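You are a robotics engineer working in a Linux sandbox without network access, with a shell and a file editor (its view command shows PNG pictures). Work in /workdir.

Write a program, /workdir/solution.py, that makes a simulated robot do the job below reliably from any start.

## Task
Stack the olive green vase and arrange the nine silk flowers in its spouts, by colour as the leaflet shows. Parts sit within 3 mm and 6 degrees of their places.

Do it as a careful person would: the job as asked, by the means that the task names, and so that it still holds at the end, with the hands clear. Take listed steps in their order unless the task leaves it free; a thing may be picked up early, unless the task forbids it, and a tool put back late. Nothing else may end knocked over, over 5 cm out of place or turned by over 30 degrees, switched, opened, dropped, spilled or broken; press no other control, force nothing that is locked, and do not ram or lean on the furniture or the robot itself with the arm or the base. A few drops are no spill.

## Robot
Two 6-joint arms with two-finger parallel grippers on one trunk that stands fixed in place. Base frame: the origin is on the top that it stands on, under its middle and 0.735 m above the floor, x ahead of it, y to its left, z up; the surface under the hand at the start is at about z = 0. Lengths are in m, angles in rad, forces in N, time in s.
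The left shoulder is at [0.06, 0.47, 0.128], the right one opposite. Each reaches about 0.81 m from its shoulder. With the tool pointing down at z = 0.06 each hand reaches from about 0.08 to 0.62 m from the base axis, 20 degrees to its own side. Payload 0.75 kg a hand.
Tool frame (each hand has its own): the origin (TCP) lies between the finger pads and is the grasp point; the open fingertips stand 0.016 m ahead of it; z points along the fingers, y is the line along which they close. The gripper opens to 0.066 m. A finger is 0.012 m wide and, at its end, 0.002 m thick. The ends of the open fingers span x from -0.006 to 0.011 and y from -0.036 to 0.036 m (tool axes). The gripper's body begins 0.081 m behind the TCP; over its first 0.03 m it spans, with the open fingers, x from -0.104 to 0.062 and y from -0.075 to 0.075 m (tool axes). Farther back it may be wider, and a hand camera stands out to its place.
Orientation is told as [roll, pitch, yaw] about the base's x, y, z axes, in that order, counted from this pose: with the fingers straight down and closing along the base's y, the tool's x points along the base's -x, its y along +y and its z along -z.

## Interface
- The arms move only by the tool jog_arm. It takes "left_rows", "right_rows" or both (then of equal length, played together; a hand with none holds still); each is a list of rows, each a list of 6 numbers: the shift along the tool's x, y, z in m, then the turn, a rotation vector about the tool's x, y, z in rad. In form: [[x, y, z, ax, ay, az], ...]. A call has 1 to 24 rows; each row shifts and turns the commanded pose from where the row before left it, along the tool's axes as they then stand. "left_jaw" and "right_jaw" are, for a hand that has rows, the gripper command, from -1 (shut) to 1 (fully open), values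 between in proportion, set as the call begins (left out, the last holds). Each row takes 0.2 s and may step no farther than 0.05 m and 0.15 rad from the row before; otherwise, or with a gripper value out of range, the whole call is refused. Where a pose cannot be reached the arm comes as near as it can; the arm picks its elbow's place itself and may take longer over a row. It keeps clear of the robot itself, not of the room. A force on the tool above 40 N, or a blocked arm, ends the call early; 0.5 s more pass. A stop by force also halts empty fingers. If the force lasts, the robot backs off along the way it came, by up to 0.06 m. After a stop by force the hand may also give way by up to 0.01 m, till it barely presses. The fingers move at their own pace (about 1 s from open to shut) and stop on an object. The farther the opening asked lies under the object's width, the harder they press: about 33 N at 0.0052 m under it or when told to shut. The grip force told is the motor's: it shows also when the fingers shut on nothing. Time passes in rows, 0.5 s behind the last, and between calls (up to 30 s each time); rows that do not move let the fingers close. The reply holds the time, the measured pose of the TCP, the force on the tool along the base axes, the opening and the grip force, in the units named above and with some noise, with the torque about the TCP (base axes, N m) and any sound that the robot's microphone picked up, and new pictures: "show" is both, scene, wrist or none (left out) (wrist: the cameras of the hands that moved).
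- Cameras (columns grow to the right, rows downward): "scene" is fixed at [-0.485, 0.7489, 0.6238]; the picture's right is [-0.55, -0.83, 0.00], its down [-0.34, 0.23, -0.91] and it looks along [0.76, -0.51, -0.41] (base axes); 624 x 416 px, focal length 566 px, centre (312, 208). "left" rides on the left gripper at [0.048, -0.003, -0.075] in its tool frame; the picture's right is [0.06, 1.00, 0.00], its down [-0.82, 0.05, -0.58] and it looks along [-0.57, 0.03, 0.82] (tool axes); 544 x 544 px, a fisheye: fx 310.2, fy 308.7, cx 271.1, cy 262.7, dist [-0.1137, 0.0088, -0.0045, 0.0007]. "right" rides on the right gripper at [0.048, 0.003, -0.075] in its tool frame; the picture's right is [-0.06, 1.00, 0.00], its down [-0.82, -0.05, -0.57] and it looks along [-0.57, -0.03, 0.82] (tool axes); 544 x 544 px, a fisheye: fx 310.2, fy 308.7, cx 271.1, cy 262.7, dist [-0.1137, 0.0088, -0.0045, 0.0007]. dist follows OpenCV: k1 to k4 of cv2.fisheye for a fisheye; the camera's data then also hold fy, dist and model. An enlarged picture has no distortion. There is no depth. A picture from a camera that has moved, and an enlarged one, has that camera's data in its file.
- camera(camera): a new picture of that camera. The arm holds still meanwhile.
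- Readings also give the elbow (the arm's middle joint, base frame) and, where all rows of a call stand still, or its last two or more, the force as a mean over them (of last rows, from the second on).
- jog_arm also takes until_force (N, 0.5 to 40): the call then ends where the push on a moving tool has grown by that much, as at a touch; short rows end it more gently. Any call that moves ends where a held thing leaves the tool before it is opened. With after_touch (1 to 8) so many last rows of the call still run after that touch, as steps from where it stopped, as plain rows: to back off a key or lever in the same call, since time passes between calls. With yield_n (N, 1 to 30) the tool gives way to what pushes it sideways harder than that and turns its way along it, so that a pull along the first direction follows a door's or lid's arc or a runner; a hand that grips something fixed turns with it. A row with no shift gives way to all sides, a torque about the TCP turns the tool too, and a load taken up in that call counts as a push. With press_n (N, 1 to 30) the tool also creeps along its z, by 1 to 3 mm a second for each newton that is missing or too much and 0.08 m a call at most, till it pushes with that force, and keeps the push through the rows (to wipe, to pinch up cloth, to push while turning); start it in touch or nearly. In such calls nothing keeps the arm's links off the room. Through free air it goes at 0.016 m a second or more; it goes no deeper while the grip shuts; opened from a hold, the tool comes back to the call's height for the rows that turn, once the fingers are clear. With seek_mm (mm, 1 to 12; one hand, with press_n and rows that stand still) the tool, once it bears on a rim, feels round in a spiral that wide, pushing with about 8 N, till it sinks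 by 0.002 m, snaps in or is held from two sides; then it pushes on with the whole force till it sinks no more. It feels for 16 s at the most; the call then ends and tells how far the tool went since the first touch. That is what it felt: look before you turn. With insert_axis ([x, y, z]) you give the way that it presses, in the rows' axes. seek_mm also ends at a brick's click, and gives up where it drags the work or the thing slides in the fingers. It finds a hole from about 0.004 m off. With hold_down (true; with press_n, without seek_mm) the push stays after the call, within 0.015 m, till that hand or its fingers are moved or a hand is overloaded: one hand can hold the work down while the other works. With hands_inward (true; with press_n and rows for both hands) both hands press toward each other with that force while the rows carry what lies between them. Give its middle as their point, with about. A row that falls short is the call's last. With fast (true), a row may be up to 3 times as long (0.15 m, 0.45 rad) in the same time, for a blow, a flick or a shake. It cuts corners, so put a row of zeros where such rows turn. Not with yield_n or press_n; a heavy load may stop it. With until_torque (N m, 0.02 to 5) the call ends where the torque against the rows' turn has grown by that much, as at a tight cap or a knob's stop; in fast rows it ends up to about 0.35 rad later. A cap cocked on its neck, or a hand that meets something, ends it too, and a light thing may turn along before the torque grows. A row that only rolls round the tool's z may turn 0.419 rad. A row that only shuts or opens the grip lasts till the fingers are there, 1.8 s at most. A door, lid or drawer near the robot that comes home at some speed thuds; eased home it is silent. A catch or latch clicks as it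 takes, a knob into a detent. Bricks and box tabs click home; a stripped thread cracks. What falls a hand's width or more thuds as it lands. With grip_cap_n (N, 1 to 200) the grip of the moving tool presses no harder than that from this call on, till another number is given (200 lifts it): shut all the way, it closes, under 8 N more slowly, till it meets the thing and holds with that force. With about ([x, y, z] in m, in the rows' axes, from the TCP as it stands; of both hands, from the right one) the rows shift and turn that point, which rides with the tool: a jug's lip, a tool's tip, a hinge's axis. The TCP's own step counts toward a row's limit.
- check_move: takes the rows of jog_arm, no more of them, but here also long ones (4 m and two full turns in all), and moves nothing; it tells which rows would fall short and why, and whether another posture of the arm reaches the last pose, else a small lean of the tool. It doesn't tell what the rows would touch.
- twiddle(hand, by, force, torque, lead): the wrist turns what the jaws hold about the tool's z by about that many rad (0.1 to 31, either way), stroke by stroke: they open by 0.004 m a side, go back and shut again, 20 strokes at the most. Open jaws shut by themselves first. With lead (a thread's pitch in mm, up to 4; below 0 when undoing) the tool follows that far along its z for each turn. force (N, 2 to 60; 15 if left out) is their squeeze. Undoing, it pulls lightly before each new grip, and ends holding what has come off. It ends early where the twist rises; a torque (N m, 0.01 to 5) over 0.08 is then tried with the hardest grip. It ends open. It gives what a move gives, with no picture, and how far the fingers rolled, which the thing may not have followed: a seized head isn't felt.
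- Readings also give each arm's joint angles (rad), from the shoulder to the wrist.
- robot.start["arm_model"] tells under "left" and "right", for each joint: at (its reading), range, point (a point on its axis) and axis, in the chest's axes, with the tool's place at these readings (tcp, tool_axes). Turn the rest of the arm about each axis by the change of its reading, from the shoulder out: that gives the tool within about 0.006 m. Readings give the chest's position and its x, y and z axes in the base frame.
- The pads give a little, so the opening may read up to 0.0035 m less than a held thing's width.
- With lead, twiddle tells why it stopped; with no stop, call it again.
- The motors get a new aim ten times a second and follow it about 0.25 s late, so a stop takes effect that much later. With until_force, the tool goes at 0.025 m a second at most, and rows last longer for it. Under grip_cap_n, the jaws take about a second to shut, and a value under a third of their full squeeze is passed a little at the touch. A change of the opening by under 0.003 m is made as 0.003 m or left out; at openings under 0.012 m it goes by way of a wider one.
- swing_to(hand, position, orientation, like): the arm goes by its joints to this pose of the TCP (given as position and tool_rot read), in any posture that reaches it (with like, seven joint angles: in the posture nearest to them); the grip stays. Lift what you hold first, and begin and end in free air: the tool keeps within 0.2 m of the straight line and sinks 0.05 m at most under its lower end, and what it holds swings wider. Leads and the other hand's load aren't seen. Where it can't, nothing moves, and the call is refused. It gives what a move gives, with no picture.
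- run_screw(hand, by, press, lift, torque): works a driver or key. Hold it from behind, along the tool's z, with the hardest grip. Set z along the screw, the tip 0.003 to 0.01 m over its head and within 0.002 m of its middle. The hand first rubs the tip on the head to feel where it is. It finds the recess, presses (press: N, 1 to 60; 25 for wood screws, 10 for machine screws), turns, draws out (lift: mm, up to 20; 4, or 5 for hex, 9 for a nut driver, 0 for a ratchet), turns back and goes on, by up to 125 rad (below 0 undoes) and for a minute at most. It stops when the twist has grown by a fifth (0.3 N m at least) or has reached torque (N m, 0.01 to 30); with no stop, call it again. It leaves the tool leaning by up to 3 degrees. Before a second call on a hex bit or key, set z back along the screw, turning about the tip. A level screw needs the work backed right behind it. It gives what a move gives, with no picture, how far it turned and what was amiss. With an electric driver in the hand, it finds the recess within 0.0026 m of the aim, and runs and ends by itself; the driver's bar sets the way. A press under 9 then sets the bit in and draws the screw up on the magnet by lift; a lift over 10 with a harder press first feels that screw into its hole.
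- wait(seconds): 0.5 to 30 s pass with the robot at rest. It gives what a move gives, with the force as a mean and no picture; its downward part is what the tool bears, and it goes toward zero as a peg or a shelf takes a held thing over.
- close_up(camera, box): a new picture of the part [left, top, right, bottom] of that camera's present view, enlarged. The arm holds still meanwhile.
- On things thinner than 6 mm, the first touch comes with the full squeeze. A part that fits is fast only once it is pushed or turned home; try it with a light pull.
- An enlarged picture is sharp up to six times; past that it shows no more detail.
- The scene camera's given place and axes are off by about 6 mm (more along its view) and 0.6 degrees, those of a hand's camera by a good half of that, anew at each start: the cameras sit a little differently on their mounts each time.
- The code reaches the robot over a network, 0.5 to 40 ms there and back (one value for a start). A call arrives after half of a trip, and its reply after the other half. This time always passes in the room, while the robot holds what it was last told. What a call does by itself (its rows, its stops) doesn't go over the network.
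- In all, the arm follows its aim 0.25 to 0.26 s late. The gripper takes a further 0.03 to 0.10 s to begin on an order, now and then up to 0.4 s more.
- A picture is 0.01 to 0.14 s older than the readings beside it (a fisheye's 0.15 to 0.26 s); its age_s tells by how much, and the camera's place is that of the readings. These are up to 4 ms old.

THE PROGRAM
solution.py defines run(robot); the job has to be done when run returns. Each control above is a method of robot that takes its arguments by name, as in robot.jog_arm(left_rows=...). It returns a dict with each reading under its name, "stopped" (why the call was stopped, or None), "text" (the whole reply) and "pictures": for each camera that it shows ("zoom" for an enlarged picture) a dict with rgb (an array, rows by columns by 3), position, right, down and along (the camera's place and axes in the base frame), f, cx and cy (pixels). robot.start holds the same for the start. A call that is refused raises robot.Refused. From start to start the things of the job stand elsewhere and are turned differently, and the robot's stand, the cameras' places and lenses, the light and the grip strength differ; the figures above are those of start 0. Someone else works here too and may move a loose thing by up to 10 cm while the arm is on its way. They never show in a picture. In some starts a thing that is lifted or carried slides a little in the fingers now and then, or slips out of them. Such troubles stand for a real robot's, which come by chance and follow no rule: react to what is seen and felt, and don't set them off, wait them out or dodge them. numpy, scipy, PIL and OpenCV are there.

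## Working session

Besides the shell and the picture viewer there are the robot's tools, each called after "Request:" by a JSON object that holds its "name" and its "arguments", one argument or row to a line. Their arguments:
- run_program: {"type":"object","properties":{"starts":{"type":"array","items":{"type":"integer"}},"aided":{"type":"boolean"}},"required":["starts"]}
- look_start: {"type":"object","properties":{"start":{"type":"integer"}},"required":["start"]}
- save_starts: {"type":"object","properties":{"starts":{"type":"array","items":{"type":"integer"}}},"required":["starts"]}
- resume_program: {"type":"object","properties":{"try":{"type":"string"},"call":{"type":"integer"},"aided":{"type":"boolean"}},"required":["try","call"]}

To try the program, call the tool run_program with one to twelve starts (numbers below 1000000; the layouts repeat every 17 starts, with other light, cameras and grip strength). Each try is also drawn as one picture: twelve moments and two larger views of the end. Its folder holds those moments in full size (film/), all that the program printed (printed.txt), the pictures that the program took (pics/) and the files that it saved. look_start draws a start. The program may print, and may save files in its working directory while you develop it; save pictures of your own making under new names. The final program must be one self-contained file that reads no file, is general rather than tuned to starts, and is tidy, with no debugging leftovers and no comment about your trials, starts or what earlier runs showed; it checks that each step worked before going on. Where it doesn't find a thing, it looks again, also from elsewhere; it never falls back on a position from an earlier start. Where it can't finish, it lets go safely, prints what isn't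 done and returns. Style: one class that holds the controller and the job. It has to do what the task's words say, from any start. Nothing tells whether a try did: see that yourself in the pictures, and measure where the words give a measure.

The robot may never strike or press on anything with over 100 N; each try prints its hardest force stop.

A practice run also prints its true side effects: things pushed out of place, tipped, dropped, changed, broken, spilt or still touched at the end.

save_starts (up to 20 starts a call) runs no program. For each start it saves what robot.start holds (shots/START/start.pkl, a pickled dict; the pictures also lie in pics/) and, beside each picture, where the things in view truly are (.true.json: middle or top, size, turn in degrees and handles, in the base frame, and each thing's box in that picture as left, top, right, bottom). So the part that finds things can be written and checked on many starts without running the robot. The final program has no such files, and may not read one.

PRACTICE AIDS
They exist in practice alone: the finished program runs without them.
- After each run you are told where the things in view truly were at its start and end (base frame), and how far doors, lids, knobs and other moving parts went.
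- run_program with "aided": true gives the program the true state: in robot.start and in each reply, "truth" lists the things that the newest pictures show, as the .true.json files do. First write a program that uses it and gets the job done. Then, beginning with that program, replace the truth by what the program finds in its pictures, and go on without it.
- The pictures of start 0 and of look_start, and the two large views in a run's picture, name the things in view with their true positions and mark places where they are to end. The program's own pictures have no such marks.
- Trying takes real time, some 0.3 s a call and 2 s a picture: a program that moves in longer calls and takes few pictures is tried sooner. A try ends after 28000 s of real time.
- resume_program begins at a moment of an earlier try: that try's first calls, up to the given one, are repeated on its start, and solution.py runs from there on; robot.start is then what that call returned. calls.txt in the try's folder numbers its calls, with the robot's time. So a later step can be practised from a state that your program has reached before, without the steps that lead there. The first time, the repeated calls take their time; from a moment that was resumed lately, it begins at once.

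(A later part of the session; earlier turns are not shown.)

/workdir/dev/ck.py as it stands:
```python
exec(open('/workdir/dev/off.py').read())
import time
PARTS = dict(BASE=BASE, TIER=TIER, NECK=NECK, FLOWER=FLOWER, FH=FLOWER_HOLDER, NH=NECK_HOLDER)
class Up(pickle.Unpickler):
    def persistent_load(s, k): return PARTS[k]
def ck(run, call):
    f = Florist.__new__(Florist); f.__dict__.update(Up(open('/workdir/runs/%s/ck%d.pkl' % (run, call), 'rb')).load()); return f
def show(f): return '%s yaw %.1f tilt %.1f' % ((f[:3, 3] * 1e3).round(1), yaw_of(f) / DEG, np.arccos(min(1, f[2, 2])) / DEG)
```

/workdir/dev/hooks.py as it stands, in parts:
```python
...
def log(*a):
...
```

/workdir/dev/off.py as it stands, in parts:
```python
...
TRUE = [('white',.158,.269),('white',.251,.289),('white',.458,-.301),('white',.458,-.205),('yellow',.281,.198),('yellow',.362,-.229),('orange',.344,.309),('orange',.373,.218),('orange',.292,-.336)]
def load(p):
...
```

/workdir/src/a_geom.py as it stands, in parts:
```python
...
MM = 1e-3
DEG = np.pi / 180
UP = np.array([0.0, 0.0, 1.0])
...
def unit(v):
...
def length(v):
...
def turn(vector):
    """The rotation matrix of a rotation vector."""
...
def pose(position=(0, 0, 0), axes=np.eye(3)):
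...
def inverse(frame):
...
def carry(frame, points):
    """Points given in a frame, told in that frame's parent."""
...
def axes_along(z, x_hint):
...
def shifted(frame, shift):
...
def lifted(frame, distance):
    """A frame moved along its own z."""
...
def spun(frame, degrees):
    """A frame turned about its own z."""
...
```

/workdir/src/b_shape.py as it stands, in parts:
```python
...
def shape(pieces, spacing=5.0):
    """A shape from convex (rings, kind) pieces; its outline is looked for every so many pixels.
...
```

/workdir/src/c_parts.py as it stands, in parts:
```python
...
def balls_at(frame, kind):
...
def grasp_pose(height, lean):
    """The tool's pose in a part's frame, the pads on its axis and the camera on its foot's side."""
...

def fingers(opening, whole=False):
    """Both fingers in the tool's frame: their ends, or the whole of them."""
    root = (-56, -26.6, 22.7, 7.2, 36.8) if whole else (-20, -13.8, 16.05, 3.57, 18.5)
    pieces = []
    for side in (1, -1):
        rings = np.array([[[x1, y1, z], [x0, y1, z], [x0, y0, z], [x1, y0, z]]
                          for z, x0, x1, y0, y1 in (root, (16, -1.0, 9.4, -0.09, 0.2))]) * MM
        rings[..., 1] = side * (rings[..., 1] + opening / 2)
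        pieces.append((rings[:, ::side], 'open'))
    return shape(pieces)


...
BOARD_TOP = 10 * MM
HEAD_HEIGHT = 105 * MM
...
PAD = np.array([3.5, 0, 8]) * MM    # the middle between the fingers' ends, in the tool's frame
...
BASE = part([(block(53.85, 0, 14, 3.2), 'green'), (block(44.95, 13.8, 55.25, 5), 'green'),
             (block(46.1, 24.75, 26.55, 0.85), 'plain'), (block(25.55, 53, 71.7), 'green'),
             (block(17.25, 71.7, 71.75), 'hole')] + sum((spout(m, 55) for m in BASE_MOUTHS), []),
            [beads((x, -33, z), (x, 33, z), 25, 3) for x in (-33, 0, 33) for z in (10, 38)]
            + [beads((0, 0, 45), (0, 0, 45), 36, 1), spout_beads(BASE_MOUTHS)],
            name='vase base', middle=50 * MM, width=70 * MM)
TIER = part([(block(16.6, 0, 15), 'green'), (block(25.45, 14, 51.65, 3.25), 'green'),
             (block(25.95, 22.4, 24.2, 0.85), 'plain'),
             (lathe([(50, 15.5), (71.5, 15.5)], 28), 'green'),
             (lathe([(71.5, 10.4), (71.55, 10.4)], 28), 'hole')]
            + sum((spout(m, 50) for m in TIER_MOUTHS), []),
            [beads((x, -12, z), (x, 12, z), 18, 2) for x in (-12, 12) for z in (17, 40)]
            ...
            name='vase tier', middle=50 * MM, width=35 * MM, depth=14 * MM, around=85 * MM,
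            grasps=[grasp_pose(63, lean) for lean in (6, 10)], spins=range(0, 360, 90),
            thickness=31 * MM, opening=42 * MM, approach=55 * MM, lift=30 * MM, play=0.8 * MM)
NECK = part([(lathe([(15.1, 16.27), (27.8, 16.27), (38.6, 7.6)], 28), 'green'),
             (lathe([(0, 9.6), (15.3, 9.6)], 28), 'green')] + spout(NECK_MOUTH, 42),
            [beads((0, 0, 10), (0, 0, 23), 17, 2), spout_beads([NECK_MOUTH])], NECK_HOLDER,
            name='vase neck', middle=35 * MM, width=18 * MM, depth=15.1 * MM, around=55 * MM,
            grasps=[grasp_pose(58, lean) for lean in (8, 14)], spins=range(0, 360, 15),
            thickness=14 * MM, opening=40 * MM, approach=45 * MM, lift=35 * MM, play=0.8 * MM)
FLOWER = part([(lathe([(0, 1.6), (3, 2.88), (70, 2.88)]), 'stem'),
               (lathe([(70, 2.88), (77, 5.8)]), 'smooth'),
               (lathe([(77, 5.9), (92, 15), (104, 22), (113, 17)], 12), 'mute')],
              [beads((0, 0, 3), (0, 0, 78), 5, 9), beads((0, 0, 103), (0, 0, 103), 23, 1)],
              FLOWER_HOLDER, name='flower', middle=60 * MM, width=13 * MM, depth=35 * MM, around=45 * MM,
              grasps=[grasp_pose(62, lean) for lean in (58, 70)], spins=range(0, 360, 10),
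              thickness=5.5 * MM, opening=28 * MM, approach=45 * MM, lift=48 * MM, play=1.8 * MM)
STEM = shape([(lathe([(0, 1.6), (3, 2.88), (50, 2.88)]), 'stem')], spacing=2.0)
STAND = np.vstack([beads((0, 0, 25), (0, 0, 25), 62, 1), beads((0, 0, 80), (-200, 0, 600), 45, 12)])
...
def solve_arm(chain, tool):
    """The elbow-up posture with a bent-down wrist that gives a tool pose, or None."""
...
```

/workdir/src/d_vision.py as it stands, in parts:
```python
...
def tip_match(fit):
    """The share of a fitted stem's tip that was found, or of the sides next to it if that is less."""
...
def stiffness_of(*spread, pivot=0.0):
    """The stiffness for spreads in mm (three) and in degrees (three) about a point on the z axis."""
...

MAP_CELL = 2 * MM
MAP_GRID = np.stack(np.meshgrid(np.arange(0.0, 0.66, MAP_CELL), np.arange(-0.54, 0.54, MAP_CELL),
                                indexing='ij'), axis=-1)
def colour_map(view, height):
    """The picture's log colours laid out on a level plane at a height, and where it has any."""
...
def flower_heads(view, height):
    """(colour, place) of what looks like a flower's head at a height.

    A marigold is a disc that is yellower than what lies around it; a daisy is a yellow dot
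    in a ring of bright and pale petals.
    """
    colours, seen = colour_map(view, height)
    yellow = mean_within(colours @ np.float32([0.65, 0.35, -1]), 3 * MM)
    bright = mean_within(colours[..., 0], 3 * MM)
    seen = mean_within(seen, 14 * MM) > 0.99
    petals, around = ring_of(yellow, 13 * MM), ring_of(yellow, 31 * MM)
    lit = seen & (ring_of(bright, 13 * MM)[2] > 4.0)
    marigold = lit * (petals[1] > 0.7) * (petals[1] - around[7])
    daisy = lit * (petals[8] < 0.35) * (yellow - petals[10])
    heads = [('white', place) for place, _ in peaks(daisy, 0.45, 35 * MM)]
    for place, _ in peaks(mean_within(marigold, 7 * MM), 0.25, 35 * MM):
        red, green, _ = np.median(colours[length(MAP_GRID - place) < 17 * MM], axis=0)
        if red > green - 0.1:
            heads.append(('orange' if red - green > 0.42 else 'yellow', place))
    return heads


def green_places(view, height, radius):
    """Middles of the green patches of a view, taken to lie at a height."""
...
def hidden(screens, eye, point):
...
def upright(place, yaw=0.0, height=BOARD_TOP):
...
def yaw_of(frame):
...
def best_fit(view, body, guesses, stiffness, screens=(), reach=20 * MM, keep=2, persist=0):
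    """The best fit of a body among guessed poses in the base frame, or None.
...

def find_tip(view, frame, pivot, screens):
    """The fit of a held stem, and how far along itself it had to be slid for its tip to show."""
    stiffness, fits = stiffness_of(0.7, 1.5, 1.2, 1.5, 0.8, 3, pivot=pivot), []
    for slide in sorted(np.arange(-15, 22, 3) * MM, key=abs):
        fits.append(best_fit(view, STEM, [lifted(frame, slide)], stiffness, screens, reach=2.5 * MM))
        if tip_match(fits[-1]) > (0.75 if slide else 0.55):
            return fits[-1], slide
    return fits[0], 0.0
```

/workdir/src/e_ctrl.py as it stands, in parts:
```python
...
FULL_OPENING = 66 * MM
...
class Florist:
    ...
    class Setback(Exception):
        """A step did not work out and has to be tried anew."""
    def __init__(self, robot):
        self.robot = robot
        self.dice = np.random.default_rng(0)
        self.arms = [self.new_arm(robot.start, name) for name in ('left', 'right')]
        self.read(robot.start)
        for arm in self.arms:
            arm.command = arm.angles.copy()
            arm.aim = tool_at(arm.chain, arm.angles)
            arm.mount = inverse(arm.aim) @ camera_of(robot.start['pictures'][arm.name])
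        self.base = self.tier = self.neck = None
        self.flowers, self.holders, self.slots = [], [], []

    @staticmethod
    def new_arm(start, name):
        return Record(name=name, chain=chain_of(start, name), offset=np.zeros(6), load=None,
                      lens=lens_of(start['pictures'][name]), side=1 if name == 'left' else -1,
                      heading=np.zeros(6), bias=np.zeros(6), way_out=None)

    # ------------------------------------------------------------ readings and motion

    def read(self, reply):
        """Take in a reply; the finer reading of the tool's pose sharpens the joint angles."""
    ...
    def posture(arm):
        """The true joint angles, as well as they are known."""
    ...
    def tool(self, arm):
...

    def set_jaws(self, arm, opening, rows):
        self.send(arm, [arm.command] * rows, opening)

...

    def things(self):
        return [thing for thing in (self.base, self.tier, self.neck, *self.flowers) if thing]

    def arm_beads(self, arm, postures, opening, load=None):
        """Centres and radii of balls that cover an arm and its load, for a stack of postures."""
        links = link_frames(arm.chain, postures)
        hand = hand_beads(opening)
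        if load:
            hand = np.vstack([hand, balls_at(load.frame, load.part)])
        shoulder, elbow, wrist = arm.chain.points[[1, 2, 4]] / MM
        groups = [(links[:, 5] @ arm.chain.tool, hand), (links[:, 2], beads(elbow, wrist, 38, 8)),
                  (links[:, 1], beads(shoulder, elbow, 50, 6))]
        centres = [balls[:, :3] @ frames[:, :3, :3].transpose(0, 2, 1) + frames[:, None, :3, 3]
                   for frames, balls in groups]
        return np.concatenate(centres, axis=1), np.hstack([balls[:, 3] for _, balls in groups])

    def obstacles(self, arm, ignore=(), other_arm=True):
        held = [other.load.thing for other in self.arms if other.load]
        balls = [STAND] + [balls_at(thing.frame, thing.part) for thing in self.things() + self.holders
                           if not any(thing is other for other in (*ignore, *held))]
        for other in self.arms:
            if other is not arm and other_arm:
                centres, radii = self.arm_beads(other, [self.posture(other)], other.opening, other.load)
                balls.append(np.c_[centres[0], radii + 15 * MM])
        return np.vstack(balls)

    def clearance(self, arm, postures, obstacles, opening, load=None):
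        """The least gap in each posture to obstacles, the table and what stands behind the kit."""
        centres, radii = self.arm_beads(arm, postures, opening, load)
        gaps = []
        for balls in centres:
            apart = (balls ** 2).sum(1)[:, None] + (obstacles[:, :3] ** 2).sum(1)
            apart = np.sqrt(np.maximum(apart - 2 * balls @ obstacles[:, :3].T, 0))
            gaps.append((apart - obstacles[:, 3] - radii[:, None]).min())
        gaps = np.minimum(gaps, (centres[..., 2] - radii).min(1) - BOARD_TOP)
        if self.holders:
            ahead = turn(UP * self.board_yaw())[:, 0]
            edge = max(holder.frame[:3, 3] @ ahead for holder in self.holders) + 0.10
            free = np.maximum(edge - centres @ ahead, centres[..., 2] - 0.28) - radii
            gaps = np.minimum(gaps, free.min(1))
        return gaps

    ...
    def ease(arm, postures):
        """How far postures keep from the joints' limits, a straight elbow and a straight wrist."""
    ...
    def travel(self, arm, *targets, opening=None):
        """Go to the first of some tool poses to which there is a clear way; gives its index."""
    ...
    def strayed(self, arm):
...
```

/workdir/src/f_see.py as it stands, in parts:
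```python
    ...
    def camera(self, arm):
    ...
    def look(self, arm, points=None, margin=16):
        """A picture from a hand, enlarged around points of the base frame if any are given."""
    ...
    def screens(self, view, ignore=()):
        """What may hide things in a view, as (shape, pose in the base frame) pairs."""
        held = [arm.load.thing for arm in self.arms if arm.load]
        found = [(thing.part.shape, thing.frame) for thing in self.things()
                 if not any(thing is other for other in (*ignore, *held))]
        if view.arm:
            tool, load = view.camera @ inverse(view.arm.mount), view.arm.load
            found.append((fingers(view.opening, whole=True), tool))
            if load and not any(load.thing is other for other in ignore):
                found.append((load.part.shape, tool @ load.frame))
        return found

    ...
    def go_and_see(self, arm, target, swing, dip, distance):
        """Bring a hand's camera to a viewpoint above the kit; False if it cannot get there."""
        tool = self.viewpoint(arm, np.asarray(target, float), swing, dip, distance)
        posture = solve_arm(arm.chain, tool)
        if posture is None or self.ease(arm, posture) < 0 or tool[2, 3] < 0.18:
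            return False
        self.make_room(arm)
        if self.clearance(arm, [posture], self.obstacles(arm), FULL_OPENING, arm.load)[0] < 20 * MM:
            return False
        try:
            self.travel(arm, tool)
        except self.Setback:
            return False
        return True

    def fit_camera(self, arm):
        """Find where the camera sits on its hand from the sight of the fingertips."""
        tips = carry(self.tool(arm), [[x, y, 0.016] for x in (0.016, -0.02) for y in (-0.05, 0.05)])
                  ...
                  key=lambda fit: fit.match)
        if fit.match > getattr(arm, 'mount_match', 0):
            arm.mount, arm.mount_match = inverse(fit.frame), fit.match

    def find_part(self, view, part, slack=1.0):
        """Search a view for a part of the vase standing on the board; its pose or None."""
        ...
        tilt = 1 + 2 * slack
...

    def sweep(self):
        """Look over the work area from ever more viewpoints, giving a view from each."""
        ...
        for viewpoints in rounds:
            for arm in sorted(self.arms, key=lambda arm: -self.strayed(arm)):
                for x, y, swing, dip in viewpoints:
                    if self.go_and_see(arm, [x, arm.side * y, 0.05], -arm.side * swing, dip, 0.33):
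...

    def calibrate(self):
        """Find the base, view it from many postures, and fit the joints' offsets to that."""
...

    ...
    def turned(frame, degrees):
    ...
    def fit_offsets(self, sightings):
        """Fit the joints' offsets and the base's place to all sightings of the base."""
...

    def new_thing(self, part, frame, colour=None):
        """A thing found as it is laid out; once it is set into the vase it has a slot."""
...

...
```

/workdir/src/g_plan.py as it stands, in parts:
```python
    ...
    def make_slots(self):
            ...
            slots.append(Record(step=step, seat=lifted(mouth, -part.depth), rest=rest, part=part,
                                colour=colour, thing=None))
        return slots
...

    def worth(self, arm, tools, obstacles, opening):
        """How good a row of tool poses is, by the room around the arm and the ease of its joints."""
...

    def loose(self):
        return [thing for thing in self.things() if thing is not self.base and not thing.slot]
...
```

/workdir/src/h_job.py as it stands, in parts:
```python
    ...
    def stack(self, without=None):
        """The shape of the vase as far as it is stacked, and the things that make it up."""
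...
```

View /tmp/m.png

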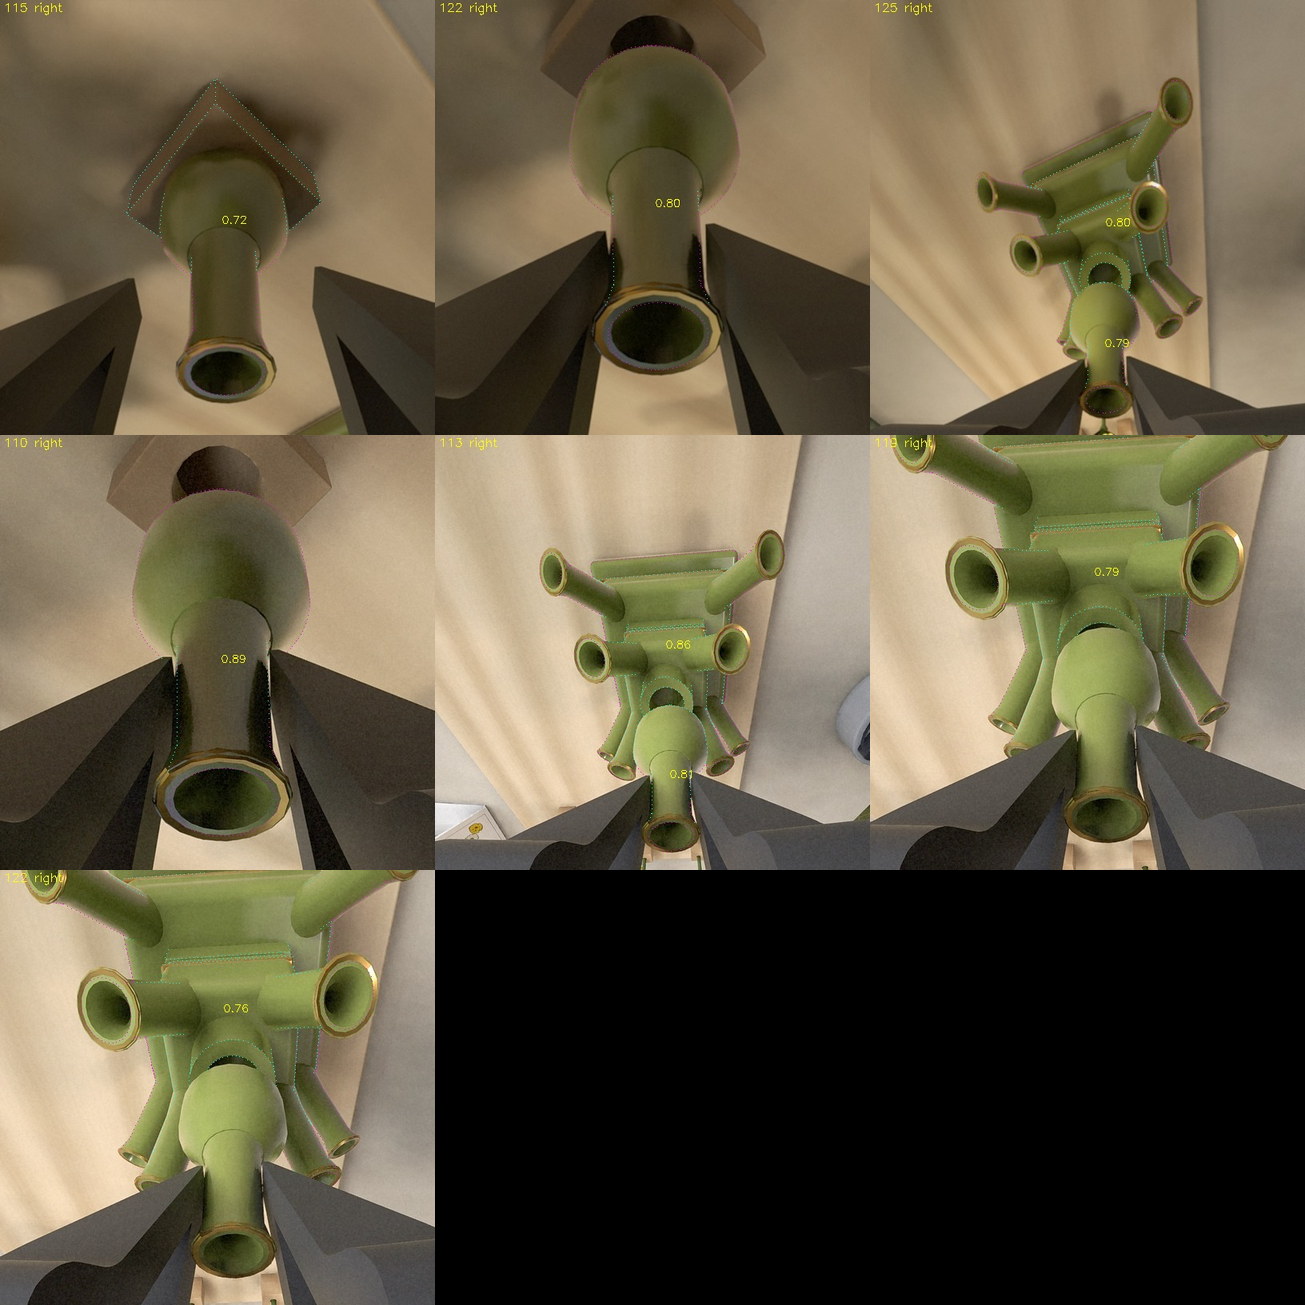

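```bash
cd /workdir && cat > dev/p14.py <<'E'
# in-hand fit of tier and neck under synthetic slides
exec(open('/workdir/dev/ck.py').read())
for run in sys.argv[1:]:
    lines = open('runs/%s/log.txt' % run).read().split('\n'); step = 0
    for line in lines:
        if 'CHOSE' in line: step = int(line.split()[3]); n = 0
        if step in (2, 3) and ' LOAD ' in line and n < 2:
            part = (TIER, NECK)[step - 2]
            n += 1; v = load('runs/%s/v/%04d.pkl' % (run, int(line.split()[0])))
            fr = [f for f in v.d['fits'] if f[0] == len(part.shape.points)]
            pivot = carry(part.grasps[0], PAD)[2]
            if n == 1: held = inverse(v.tool) @ v.camera @ min(fr, key=lambda f: length(carry(v.d['mount'] @ f[1], UP * pivot) - PAD))[1]
            out = []
            scr = [(fingers(v.opening, True), v.tool)]
            for slide, swing in ((0, 0), (4, 0), (-4, 0), (8, 0), (0, 6), (0, -6)):
                g = lifted(lifted(held, (slide * MM + pivot)) @ pose(axes=turn([0, swing * DEG, 0])), -pivot)
                fit = best_fit(v, part.shape, [v.tool @ g], stiffness_of(1, 1.5, 1, 1.5, 1, 3, pivot=pivot), scr, reach=3 * MM)
                got = inverse(v.tool) @ fit.place
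                out.append('%.2f %s m%.1f' % (fit.match, carry(inverse(held) @ got, [0, 0, 0]) * 1e3, length(got[:3, 3] - g[:3, 3]) * 1e3))
            print(run[-7:], part.name[5:], n, ' | '.join(out))
E
python3 dev/p14.py 026_start34 026_start35 025_start3 025_start21
```

```text
start34 tier 1 0.72 [0.2 1.  0.2] m1.1 | 0.60 [-0.9  1.   2.7] m1.9 | 0.59 [ 0.2  0.5 -2.6] m1.5 | 0.45 [-2.5  0.5  6.9] m2.7 | 0.46 [-5.9  1.3  0.5] m1.5 | 0.40 [6.9 0.9 0.3] m0.9
start34 tier 2 0.78 [0.1 0.8 0.2] m0.9 | 0.60 [-0.5  0.3  3.5] m0.7 | 0.41 [-0.4  0.4 -3.8] m0.6 | 0.47 [0.2 0.9 7.9] m0.9 | 0.61 [-6.7  1.1  0.1] m1.2 | 0.44 [6.2 1.2 0.4] m1.3
start34 neck 1 0.56 [-1.8  0.2 -0.8] m2.0 | 0.34 [-1.1  0.3  2.7] m1.7 | 0.75 [-0.3 -0.2 -3.9] m0.4 | 0.30 [-0.5 -0.1  7.8] m0.5 | 0.46 [-4.2 -0.8  0.5] m2.1 | 0.57 [ 4.3 -0.5 -1.2] m2.4
start34 neck 2 0.42 [ 0.2 -0.4 -0.1] m0.4 | 0.32 [-0.1 -0.5  4. ] m0.5 | 0.45 [-0.  -0.7 -4.2] m0.7 | 0.40 [-0.3 -0.6  7.8] m0.7 | 0.41 [-5.9 -1.4  0.3] m1.4 | 0.40 [5.9 0.2 0.2] m0.2
start35 tier 1 0.74 [ 0.7 -0.5  0.9] m1.2 | 0.68 [-0.9 -0.4  2. ] m2.2 | 0.47 [ 0.2  0.9 -3. ] m1.4 | 0.37 [-1.2 -0.5  7.3] m1.5 | 0.36 [-6.7 -0.1 -0.2] m0.5 | 0.52 [ 6.6 -1.1  0.5] m1.1
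start35 tier 2 0.81 [-0.4 -0.1  0.5] m0.6 | 0.71 [-0.9  0.1  2.9] m1.5 | 0.58 [ 0.5 -0.8 -3.7] m1.0 | 0.32 [-0.2 -0.2  7.9] m0.3 | 0.59 [-6.6 -0.8  0.1] m0.8 | 0.55 [ 6.4 -0.5  0.6] m0.6
start35 neck 1 0.87 [ 0.  -0.3 -0.1] m0.3 | 0.90 [-1.3 -0.1  2.7] m1.8 | 0.78 [ 1.2 -0.6 -3. ] m1.7 | 0.58 [-0.2 -0.2  6.9] m1.2 | 0.61 [-5.9  0.1  0.5] m0.3 | 0.64 [6.4 1.  1.1] m1.3
start35 neck 2 0.69 [0.8 0.3 0.5] m1.0 | 0.49 [-0.6  0.6  3.7] m0.9 | 0.48 [ 0.2  0.2 -3.9] m0.3 | 0.38 [-0.2 -0.3  8. ] m0.3 | 0.47 [-6.2  0.4  0.7] m0.6 | 0.53 [ 6.8 -0.6  1.3] m1.4
_start3 tier 1 0.72 [-0.1  0.6  0.5] m0.8 | 0.67 [-1.4  0.7  1.7] m2.7 | 0.46 [-0.6 -0.  -2.6] m1.5 | 0.28 [-1.7  0.2  7.3] m1.9 | 0.39 [-7.   1.1 -0.5] m1.4 | 0.47 [6.3 0.7 0.2] m0.8
_start3 neck 1 0.82 [1.7 0.8 0.5] m2.0 | 0.84 [0.5 0.8 3.1] m1.3 | 0.69 [ 3.   0.6 -2.9] m3.2 | 0.53 [-1.8 -0.2  7.6] m1.9 | 0.50 [-5.9 -0.4  0.5] m0.5 | 0.59 [ 6.2 -0.7  1.1] m1.0
start21 tier 1 0.77 [0.5 0.  0.6] m0.8 | 0.61 [-1.4 -1.   2.1] m2.5 | 0.56 [ 1.4  0.2 -2.8] m1.8 | 0.39 [-1.4 -1.6  7.1] m2.3 | 0.36 [-6.2  0.7  0.4] m0.8 | 0.41 [6.8 0.7 0.4] m0.7
start21 neck 1 0.83 [ 0.6 -0.2  0.9] m1.1 | 0.79 [-0.5 -0.2  3.5] m0.8 | 0.74 [ 2.4 -0.4 -2.9] m2.6 | 0.58 [-2.3  0.3  7.1] m2.4 | 0.58 [-4.9  0.9  0.5] m1.5 | 0.67 [ 3.4 -0.4 -0.7] m2.9
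```

```bash
cd /workdir && cp -r src src_026 && cat > dev/p15.py <<'E'
# colour margins of flower heads in the survey views
exec(open('/workdir/dev/ck.py').read())
for run in sys.argv[1:]:
    lines = open('runs/%s/log.txt' % run).read().split('\n')
    a = [int(l.split()[0]) for l in lines if ' CAL ' in l or 'SURVEY' in l]
    out = dict(yellow=[], orange=[])
    for p in sorted(glob.glob('runs/%s/v/*.pkl' % run)):
        n = int(os.path.basename(p)[:4])
        if a[0] < n <= a[1]:
            v = load(p); colours, seen = colour_map(v, BOARD_TOP + HEAD_HEIGHT)
            for c, place in flower_heads(v, BOARD_TOP + HEAD_HEIGHT):
                t = min(TRUE, key=lambda t: length(place - t[1:]))
                if c != 'white' and length(place - t[1:]) < 0.02 and t[0] != 'white':
                    r, g, _ = np.median(colours[length(MAP_GRID - place) < 17 * MM], axis=0); out[t[0]].append(r - g)
    print(run, {k: '%.2f..%.2f' % (min(x), max(x)) for k, x in out.items()})
E
python3 dev/p15.py 022_start2{0,1,2,3} 023_start2{4,5,6,7,8,9} 024_start3{0,1,2,3} 026_start3{4,5} 025_start3; ls runs/023_start29/v | tail -8; tail -n 8 runs/023_start29/log.txt | cut -c1-220
```

```text
022_start20 {'yellow': '0.12..0.34', 'orange': '0.64..0.85'}
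022_start21 {'yellow': '0.25..0.32', 'orange': '0.71..0.85'}
022_start22 {'yellow': '0.15..0.27', 'orange': '0.64..0.79'}
022_start23 {'yellow': '0.15..0.22', 'orange': '0.61..0.74'}
023_start24 {'yellow': '0.14..0.22', 'orange': '0.50..0.79'}
023_start25 {'yellow': '0.05..0.27', 'orange': '0.51..0.79'}
023_start26 {'yellow': '0.05..0.34', 'orange': '0.52..0.77'}
023_start27 {'yellow': '0.19..0.25', 'orange': '0.70..0.77'}
023_start28 {'yellow': '0.18..0.26', 'orange': '0.66..0.78'}
023_start29 {'yellow': '0.12..0.26', 'orange': '0.53..0.77'}
0508.jpg
0508.pkl
0514.jpg
0514.pkl
0515.jpg
0515.pkl
0516.jpg
0516.pkl
 493  604s   SIGHT [-0.6 -4.6 33. ] yaw -90.2 tilt 1.1 pad [-1.1  0.2  0.6] lean 56.1 side -0.1 0.75/703 1.00/59 gold [191, -120, 147] z[84, 210] y-63 t36 | vase [252, -28, 59] z[10, 109] y-78 t0
 495  608s   SIGHT [-0.3  2.1 30.2] yaw -90.0 tilt 0.5 pad [ 5.5 -0.1  5.1] lean 56.1 side 0.1 0.83/697 0.98/56 gold [195, -128, 153] z[91, 216] y-63 t36 | vase [252, -28, 59] z[10, 109] y-78 t0
 497  611s   SIGHT [-0.9  3.6 39.4] yaw -90.1 tilt 0.4 pad [ 5.3 -0.2  5. ] lean 56.0 side 0.2 0.76/594 0.99/78 gold [193, -134, 161] z[99, 224] y-63 t37 | vase [252, -28, 59] z[10, 109] y-78 t0
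 507  621s   LOWERED [-0.3  5.6 -5.5] F [-2.1, -5.2, 0.9]
 508  623s   SIGHT [ -0.    6.  -11.7] yaw -89.9 tilt 0.5 pad [12.  -0.3  9.4] lean 56.0 side 0.2 0.80/719 1.00/26 gold [208, -112, 125] z[62, 188] y-63 t36 | vase [252, -28, 59] z[10, 109] y-78 t0
 514  631s   CHECK False 0.82/680 0.26/46 vase [252, -28, 59] z[10, 109] y-78 t0
 514  631s SETBACK the flower is not in its place
 514  631s CHECKPOINTTraceback (most recent call last):
  File "/workdir/dev/p15.py", line 9, in <module>
    if a[0] < n <= a[1]:
                   ~^^^
IndexError: list index out of range
```

```bash
cd /workdir && python3 - <<'E'
def sub(path, old, new, count=1):
    s = open(path).read()
    assert s.count(old) >= 1, (path, old)
    open(path, 'w').write(s.replace(old, new) if count == 0 else s.replace(old, new, count))
def between(path, a, b, new):
    s = open(path).read()
    i = s.index(a); j = s.index(b, i) if b else len(s)
    open(path, 'w').write(s[:i] + new + s[j:])

# ---- parts
p = 'src/c_parts.py'
sub(p, '''def fingers(opening''', '''def lying_pose(foot, tilt, middle):
    """A part on its side: its foot's height, its axis' rise and the point of it over the origin."""
    axis = np.array([np.cos(tilt * DEG), 0, np.sin(tilt * DEG)])
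    return pose(np.array([-middle * axis[0], 0, foot]) * MM, axes_along(axis, -UP))


def fingers(opening''')
sub(p, "name='vase base', middle=50 * MM, width=70 * MM)", "name='vase base', middle=50 * MM, width=70 * MM, patch=45 * MM)")
sub(p, "grasps=[grasp_pose(63, lean) for lean in (6, 10)], spins=range(0, 360, 90),\n",
       "grasps=[grasp_pose(63, lean) for lean in (6, 10)], spins=range(0, 360, 90),\n"
       "            lying=lying_pose(22.5, 11.5, 45), low_grasps=[], patch=28 * MM,\n")
sub(p, "grasps=[grasp_pose(58, lean) for lean in (8, 14)], spins=range(0, 360, 15),\n",
       "grasps=[grasp_pose(58, lean) for lean in (8, 14)], spins=range(0, 360, 15),\n"
       "            lying=lying_pose(17.5, -4, 28), low_grasps=[grasp_pose(50, lean) for lean in (55, 65)],\n"
       "            patch=11.5 * MM,\n")
sub(p, "grasps=[grasp_pose(62, lean) for lean in (58, 70)], spins=range(0, 360, 10),\n",
       "grasps=[grasp_pose(62, lean) for lean in (58, 70)], spins=range(0, 360, 10),\n"
       "              lying=lying_pose(2, 10, 40), low_grasps=[grasp_pose(62, lean) for lean in (58, 70)],\n"
       "              patch=4.5 * MM,\n")

# ---- vision
p = 'src/d_vision.py'
sub(p, '''    """(colour, place) of what looks like a flower's head at a height.

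    A marigold is a disc that is yellower than what lies around it; a daisy is a yellow dot
    in a ring of bright and pale petals.
''', '''    """(hue, place) of what looks like a flower's head at a height.

    A marigold is a disc that is yellower than what lies around it, and its hue is how much redder
    than green it is; a daisy is a yellow dot in a ring of bright and pale petals.
''')
sub(p, "heads = [('white', place) for", "heads = [(HUES['white'], place) for")
sub(p, "heads.append(('orange' if red - green > 0.42 else 'yellow', place))", "heads.append((red - green, place))")
sub(p, "MAP_CELL = 2 * MM\n", "HUES = {'white': -1.0, 'yellow': 0.2, 'orange': 0.66}\nMAP_CELL = 2 * MM\n")
between(p, "def find_tip", None, '''def find_tip(view, frame, pivot, screens):
    """The fit of a held stem, slid along itself if need be till its tip shows."""
    stiffness, fits = stiffness_of(0.7, 1.5, 1.2, 1.5, 0.8, 3, pivot=pivot), []
    for slide in sorted(np.arange(-15, 25, 3) * MM, key=abs):
        fits.append(best_fit(view, STEM, [lifted(frame, slide)], stiffness, screens, reach=2.5 * MM))
        if tip_match(fits[-1]) > (0.75 if slide else 0.55):
            return fits[-1]
    return fits[0]


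def good(fit, match):
    return bool(fit) and fit.match > match
''')

# ---- controller
p = 'src/e_ctrl.py'
sub(p, '''        self.base = self.tier = self.neck = None
        self.flowers, self.holders, self.slots = [], [], []
''', '''        self.base, self.base_moved, self.looked_over = None, False, False
        self.items, self.holders, self.slots = [], [], []
        self.setbacks = 0
''')
sub(p, "heading=np.zeros(6), bias=np.zeros(6), way_out=None)", "heading=np.zeros(6), bias=np.zeros(6), way_out=None, mount_match=0.0)")
sub(p, "return [thing for thing in (self.base, self.tier, self.neck, *self.flowers) if thing]", "return [thing for thing in (self.base, *self.items) if thing]")
sub(p, '''    def set_jaws(self''', '''    def other(self, arm):
        return self.arms[arm is self.arms[0]]

    def set_jaws(self''')
sub(p, '''        for other in self.arms:
            if other is not arm and other_arm:
                centres, radii = self.arm_beads(other, [self.posture(other)], other.opening, other.load)
                balls.append(np.c_[centres[0], radii + 15 * MM])
''', '''        if other_arm:
            other = self.other(arm)
            centres, radii = self.arm_beads(other, [self.posture(other)], other.opening, other.load)
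            balls.append(np.c_[centres[0], radii + 15 * MM])
''')
sub(p, "    def clearance(self, arm, postures, obstacles, opening, load=None):", "    def clearance(self, arm, postures, obstacles, opening, load=None, floor=BOARD_TOP):")
sub(p, "(centres[..., 2] - radii).min(1) - BOARD_TOP)", "(centres[..., 2] - radii).min(1) - floor)")

# ---- seeing
p = 'src/f_see.py'
sub(p, "if fit.match > getattr(arm, 'mount_match', 0):", "if fit.match > arm.mount_match:")
sub(p, '''        """Bring a hand's camera to a viewpoint above the kit; False if it cannot get there."""
''', '''        """Bring a free hand's camera to a viewpoint above the kit; False if it cannot get there."""
''')
sub(p, "if posture is None or self.ease(arm, posture) < 0 or tool[2, 3] < 0.18:", "if arm.load or posture is None or self.ease(arm, posture) < 0 or tool[2, 3] < 0.18:")
sub(p, "FULL_OPENING, arm.load)[0] < 20 * MM", "FULL_OPENING)[0] < 20 * MM")
sub(p, '''            self.travel(arm, tool)
        except self.Setback:
            return False
''', '''            self.travel(arm, tool, opening=FULL_OPENING)
        except self.Setback:
            if self.stopped:
                raise
            return False
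''')
between(p, "    def find_part", "    def sweep", '''    def find_part(self, view, part, body, stance=np.eye(4), slack=1.0):
        """Search a view for a part that stands or lies about in some stance; its pose or None."""
        standing = stance[2, 2] > 0.5
        height, screens = BOARD_TOP + carry(stance, UP * part.middle)[2], self.screens(view)
        places = [place for place in green_places(view, height, part.patch)
                  if all(length(place - thing.frame[:2, 3]) > thing.part.width + standing * part.width
                         for thing in self.things())
                  and not hidden(screens, view.camera[:3, 3], np.r_[place, height])]
        yaws = np.arange(0, 90, 15) if standing else np.arange(0, 360, 8)
        guesses = [upright(place, yaw * DEG) @ stance for place in places[:8] for yaw in yaws]
        tilt = 1 + 2 * slack
        stiffness = (stiffness_of(25, 25, 3 + 9 * slack, tilt, tilt, 10) if standing
                     else stiffness_of(6, 15, 15, 8, 2, 3, pivot=part.middle))
        fit = best_fit(view, body, guesses, stiffness, screens, reach=25 * MM, keep=4)
        if not good(fit, 0.55):
            return None
        view = self.look(view.arm, carry(fit.place, body.points), margin=20)
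        fit = best_fit(view, body, self.turned(fit.place, (0, -8, 8)), stiffness,
                       self.screens(view), reach=8 * MM, persist=2)
        if good(fit, 0.68) and fit.count > 60:
            return upright(fit.place[:3, 3], yaw_of(fit.place)) if standing else fit.place

    def handy_first(self):
        """The arms, first the one that is away from its place of rest."""
        return sorted(self.arms, key=lambda arm: -self.strayed(arm))

''')
sub(p, "            for arm in sorted(self.arms, key=lambda arm: -self.strayed(arm)):\n", "            for arm in self.handy_first():\n")
between(p, "    def calibrate", "    @staticmethod\n    def turned", '''    def circle(self, height, distance):
        """Go round the vase with one hand's camera after the other, giving the arm at each stop."""
        for arm in self.handy_first():
            for swing, dip in ((0, 62), (-50, 42), (-15, 36), (25, 38), (55, 52)):
                middle = carry(self.base.frame, UP * height)
                if self.go_and_see(arm, middle, arm.side * swing, dip, distance):
                    yield arm

    def find_base(self):
        """Search for the base with whatever is stacked on it; its pose."""
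        body, _ = self.stack()
        known = self.base, self.items
        try:
            for view in self.sweep():
                self.base, self.items = None, self.loose()
                frame = self.find_part(view, BASE, body)
                self.base, self.items = known
                if frame is not None:
                    return frame
        finally:
            self.base, self.items = known
        raise self.Setback('the vase base was not found')

    def calibrate(self):
        """Find the base, view it from many postures, and fit the joints' offsets to that."""
        for arm in self.arms:
            self.fit_camera(arm)
        self.base = self.new_thing(BASE, self.find_base())
        sightings = []
        for arm in self.circle(BASE.middle, 0.265):
            if arm.mount_match < 0.9:
                self.fit_camera(arm)
            view = self.look(arm, carry(self.base.frame, BASE.shape.points), margin=28)
            fit = best_fit(view, BASE.shape, self.turned(self.base.frame, (0, -6, 6)),
                           stiffness_of(15, 15, 12, 3, 3, 5), self.screens(view, [self.base]),
                           reach=35 * MM, keep=3, persist=4)
            if good(fit, 0.72):
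                sightings.append((arm, view.angles, fit.frame))
                self.fit_offsets(sightings)
        if min(sum(seen[0] is arm for seen in sightings) for arm in self.arms) < 2:
            raise self.Setback('the vase base was not seen well enough')

''')
between(p, "    def new_thing", None, '''    def new_thing(self, part, frame, hue=None):
        """A thing as it is found; once it is set into the vase it has a slot."""
        holder = None
        if part.holder and frame[2, 2] > 0.5:
            holder = Record(part=part.holder, frame=frame)
            self.holders = [holder] + [other for other in self.holders
                                       if length(other.frame[:2, 3] - frame[:2, 3]) > 25 * MM]
        return Record(part=part, frame=frame, holder=holder, slot=None, quality=0.0, colour=None,
                      hues=[] if hue is None else [hue])

    @staticmethod
    def relocate(thing, frame):
        thing.frame = frame
        if thing.holder:
            thing.holder.frame = frame

    def note_flowers(self, view):
        """Add the flowers in a view whose heads stand on stems in holders, or place them better."""
        for hue, place in flower_heads(view, BOARD_TOP + HEAD_HEIGHT):
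            steepness = unit(view.camera[:3, 3] - np.r_[place, BOARD_TOP + HEAD_HEIGHT])[2]
            known = [thing for thing in self.things() if length(thing.frame[:2, 3] - place) < 35 * MM]
            if steepness < 0.54 or any(not (thing.holder and thing.hues)
                                       or abs(np.mean(thing.hues) - hue) > 0.5 for thing in known):
                continue
            fit = best_fit(view, FLOWER.standing, [upright(place, yaw * DEG) for yaw in range(0, 90, 10)],
                           stiffness_of(6, 6, 1.5, 0.4, 0.4, 8), self.screens(view, known),
                           reach=9 * MM, keep=3)
            if not good(fit, 0.72) or fit.count < 19:
                continue
            frame = upright(fit.place[:3, 3], yaw_of(fit.place))
            if not known:
                known = [self.new_thing(FLOWER, frame)]
                self.items += known
            known[0].hues.append(hue)
            quality = fit.match ** 2 * fit.count * steepness
            if quality > known[0].quality:
                known[0].quality = quality
                self.relocate(known[0], frame)

    def name_colours(self):
        """Tell the loose flowers' colours by their hues; of a full set of marigolds, by their order."""
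        flowers = sorted((thing for thing in self.loose() if thing.hues), key=lambda t: np.mean(t.hues))
        for flower in flowers:
            flower.colour = min(HUES, key=lambda name: abs(HUES[name] - np.mean(flower.hues)))
        marigolds = [flower for flower in flowers if flower.colour != 'white']
        wanted = sorted((slot.colour for slot in self.slots
                         if not slot.thing and slot.colour in ('yellow', 'orange')), key=HUES.get)
        if len(wanted) == len(marigolds):
            for flower, colour in zip(marigolds, wanted):
                flower.colour = colour

    def missing(self):
        """An open slot for each kind of thing of which too few have been found."""
        def count(group, slot):
            return sum(one.part is slot.part and one.colour == slot.colour for one in group)

        slots = [slot for slot in self.slots if not slot.thing]
        return list({(slot.part.name, slot.colour): slot for slot in slots
                     if count(slots, slot) > count(self.loose(), slot)}.values())

    def survey(self, fallen):
        """Look for what the open slots lack, standing as it was laid out, or also fallen over."""
        for view in self.sweep():
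            self.note_flowers(view)
            self.name_colours()
            for slot in self.missing():
                part, frame = slot.part, None
                if part is not FLOWER:
                    frame = self.find_part(view, part, part.standing, slack=0)
                if frame is None and fallen:
                    frame = self.find_part(view, part, part.shape, part.lying)
                if frame is not None:
                    self.items.append(self.new_thing(part, frame, HUES.get(slot.colour)))
                    self.name_colours()
            if not self.missing():
                return
        raise self.Setback('not found: ' + ', '.join(map(self.name_of, self.missing())))

    @staticmethod
    def name_of(slot):
        return f"{slot.colour or 'the'} {slot.part.name}"

    def forget(self, thing):
        """Give up what is known of a loose thing's place, so that it is searched for anew."""
        self.items = [other for other in self.items if other is not thing]
''')
E
```

```text
(no output)
```

```bash
cd /workdir && cat > /tmp/ed.py <<'E'
def sub(path, old, new, count=1):
    s = open(path).read()
    assert s.count(old) >= 1, (path, old)
    open(path, 'w').write(s.replace(old, new) if count == 0 else s.replace(old, new, count))
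def between(path, a, b, new):
    s = open(path).read()
    i = s.index(a); j = s.index(b, i) if b else len(s)
    open(path, 'w').write(s[:i] + new + s[j:])
E
cp /tmp/ed.py dev/ed.py; python3 - <<'E'
exec(open('/workdir/dev/ed.py').read())
p = 'src/f_see.py'
between(p, "    def find_part", "        yaws = np.arange", '''    def find_part(self, view, part, body, stance=np.eye(4), slack=1.0, ignore=()):
        """Search a view for a part that stands or lies about in some stance; its pose or None."""
        standing = stance[2, 2] > 0.5
        height, screens = BOARD_TOP + carry(stance, UP * part.middle)[2], self.screens(view, ignore)
        places = [place for place in green_places(view, height, part.patch)
                  if all(length(place - thing.frame[:2, 3]) > thing.part.width + standing * part.width
                         for thing in self.things(ignore))
                  and not hidden(screens, view.camera[:3, 3], np.r_[place, height])]
''')
sub(p, "                       self.screens(view), reach=8 * MM, persist=2)", "                       self.screens(view, ignore), reach=8 * MM, persist=2)")
between(p, "        body, _ = self.stack()", "        raise self.Setback('the vase base was not found')", '''        body, ignore = self.stack()[0], [self.base] + [slot.thing for slot in self.slots]
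        for view in self.sweep():
            frame = self.find_part(view, BASE, body, ignore=ignore)
            if frame is not None:
                return frame
''')
between(p, "        held = [arm.load.thing for arm in self.arms if arm.load]", "        if view.arm:", '''        found = [(thing.part.shape, thing.frame) for thing in self.things(ignore)]
''')
between(p, "        if view.arm:", "        return found", '''        tool, load = view.camera @ inverse(view.arm.mount), view.arm.load
        found.append((fingers(view.opening, whole=True), tool))
        if load and not any(load.thing is other for other in ignore):
            found.append((load.part.shape, tool @ load.frame))
''')
p = 'src/e_ctrl.py'
between(p, "    def things(self)", "    def arm_beads", '''    def things(self, ignore=()):
        """The known things that are in no hand."""
        ignore = [*ignore, *(arm.load.thing for arm in self.arms if arm.load)]
        return [thing for thing in (self.base, *self.items)
                if thing and not any(thing is other for other in ignore)]

''')
between(p, "        held = [other.load.thing", "        if other_arm:", '''        balls = [STAND] + [balls_at(thing.frame, thing.part) for thing in self.things(ignore) + self.holders]
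''')

p = 'src/g_plan.py'
sub(p, "colour=colour, thing=None))", "colour=colour, thing=None, checked=False, resets=0))")
between(p, "    def worth", "    def loose", '''    def worth(self, arm, tools, obstacles, opening, floor):
        """How good a row of tool poses is, by the room around the arm and the ease of its joints.

        After setbacks, chance has a say too, so that the next try differs from the last.
        """
        postures = [solve_arm(arm.chain, tool) for tool in tools]
        if any(posture is None for posture in postures) or np.ptp(postures, axis=0).max() > 1:
            return -np.inf
        ease = self.ease(arm, postures)
        gap = self.clearance(arm, postures, obstacles, opening, floor=floor).min() if ease > 0 else 0
        if gap < 2 * MM:
            return -np.inf
        twist = np.abs(np.array(postures)[:, [3, 5]]).max(0).sum()
        stretch = max(1.25 - postures[0][2], 0)
        return (np.log(min(gap, 22 * MM) / (22 * MM)) + 2.5 * min(ease, 0.4) - 0.12 * twist
                - 1.5 * stretch + self.dice.normal() * 0.08 * max(self.setbacks - 1, 0))

    @staticmethod
    def way_up(frame):
        """The direction in which a part is lifted from a pose."""
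        return frame[:3, 2] if frame[2, 2] > 0.5 else UP

    def spins(self, arm, part, frame, grasp, obstacles):
        """The turns about a part's axis at which it can be taken from a pose or set there.

        Gives (worth, degrees) pairs, the best first.
        """
        within = carry(inverse(frame), obstacles[:, :3])
        obstacles = obstacles[(length(within[:, :2]) > 8 * MM) | (within[:, 2] > 60 * MM)]
        floor = min(BOARD_TOP, (frame @ inverse(part.lying))[2, 3]) if frame[2, 2] < 0.5 else BOARD_TOP
        options = []
        for spin in part.spins:
            tool = spun(frame, spin) @ grasp
            tools = [tool, lifted(tool, -part.approach),
                     shifted(tool, self.way_up(frame) * (part.lift + 15 * MM))]
            options.append((self.worth(arm, tools, obstacles, part.opening, floor), spin))
        return sorted((option for option in options if option[0] > -np.inf), reverse=True)

''')
E
grep -n "floor" src/*.py | head -20
```

```text
src/d_vision.py:81:    count = np.floor(np.minimum(span, 900) / body.spacing + index * 0.618 % 1).astype(int)
src/e_ctrl.py:175:    def clearance(self, arm, postures, obstacles, opening, load=None, floor=BOARD_TOP):
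src/e_ctrl.py:183:        gaps = np.minimum(gaps, (centres[..., 2] - radii).min(1) - floor)
src/g_plan.py:33:    def worth(self, arm, tools, obstacles, opening, floor):
src/g_plan.py:42:        gap = self.clearance(arm, postures, obstacles, opening, floor=floor).min() if ease > 0 else 0
src/g_plan.py:62:        floor = min(BOARD_TOP, (frame @ inverse(part.lying))[2, 3]) if frame[2, 2] < 0.5 else BOARD_TOP
src/g_plan.py:68:            options.append((self.worth(arm, tools, obstacles, part.opening, floor), spin))
```

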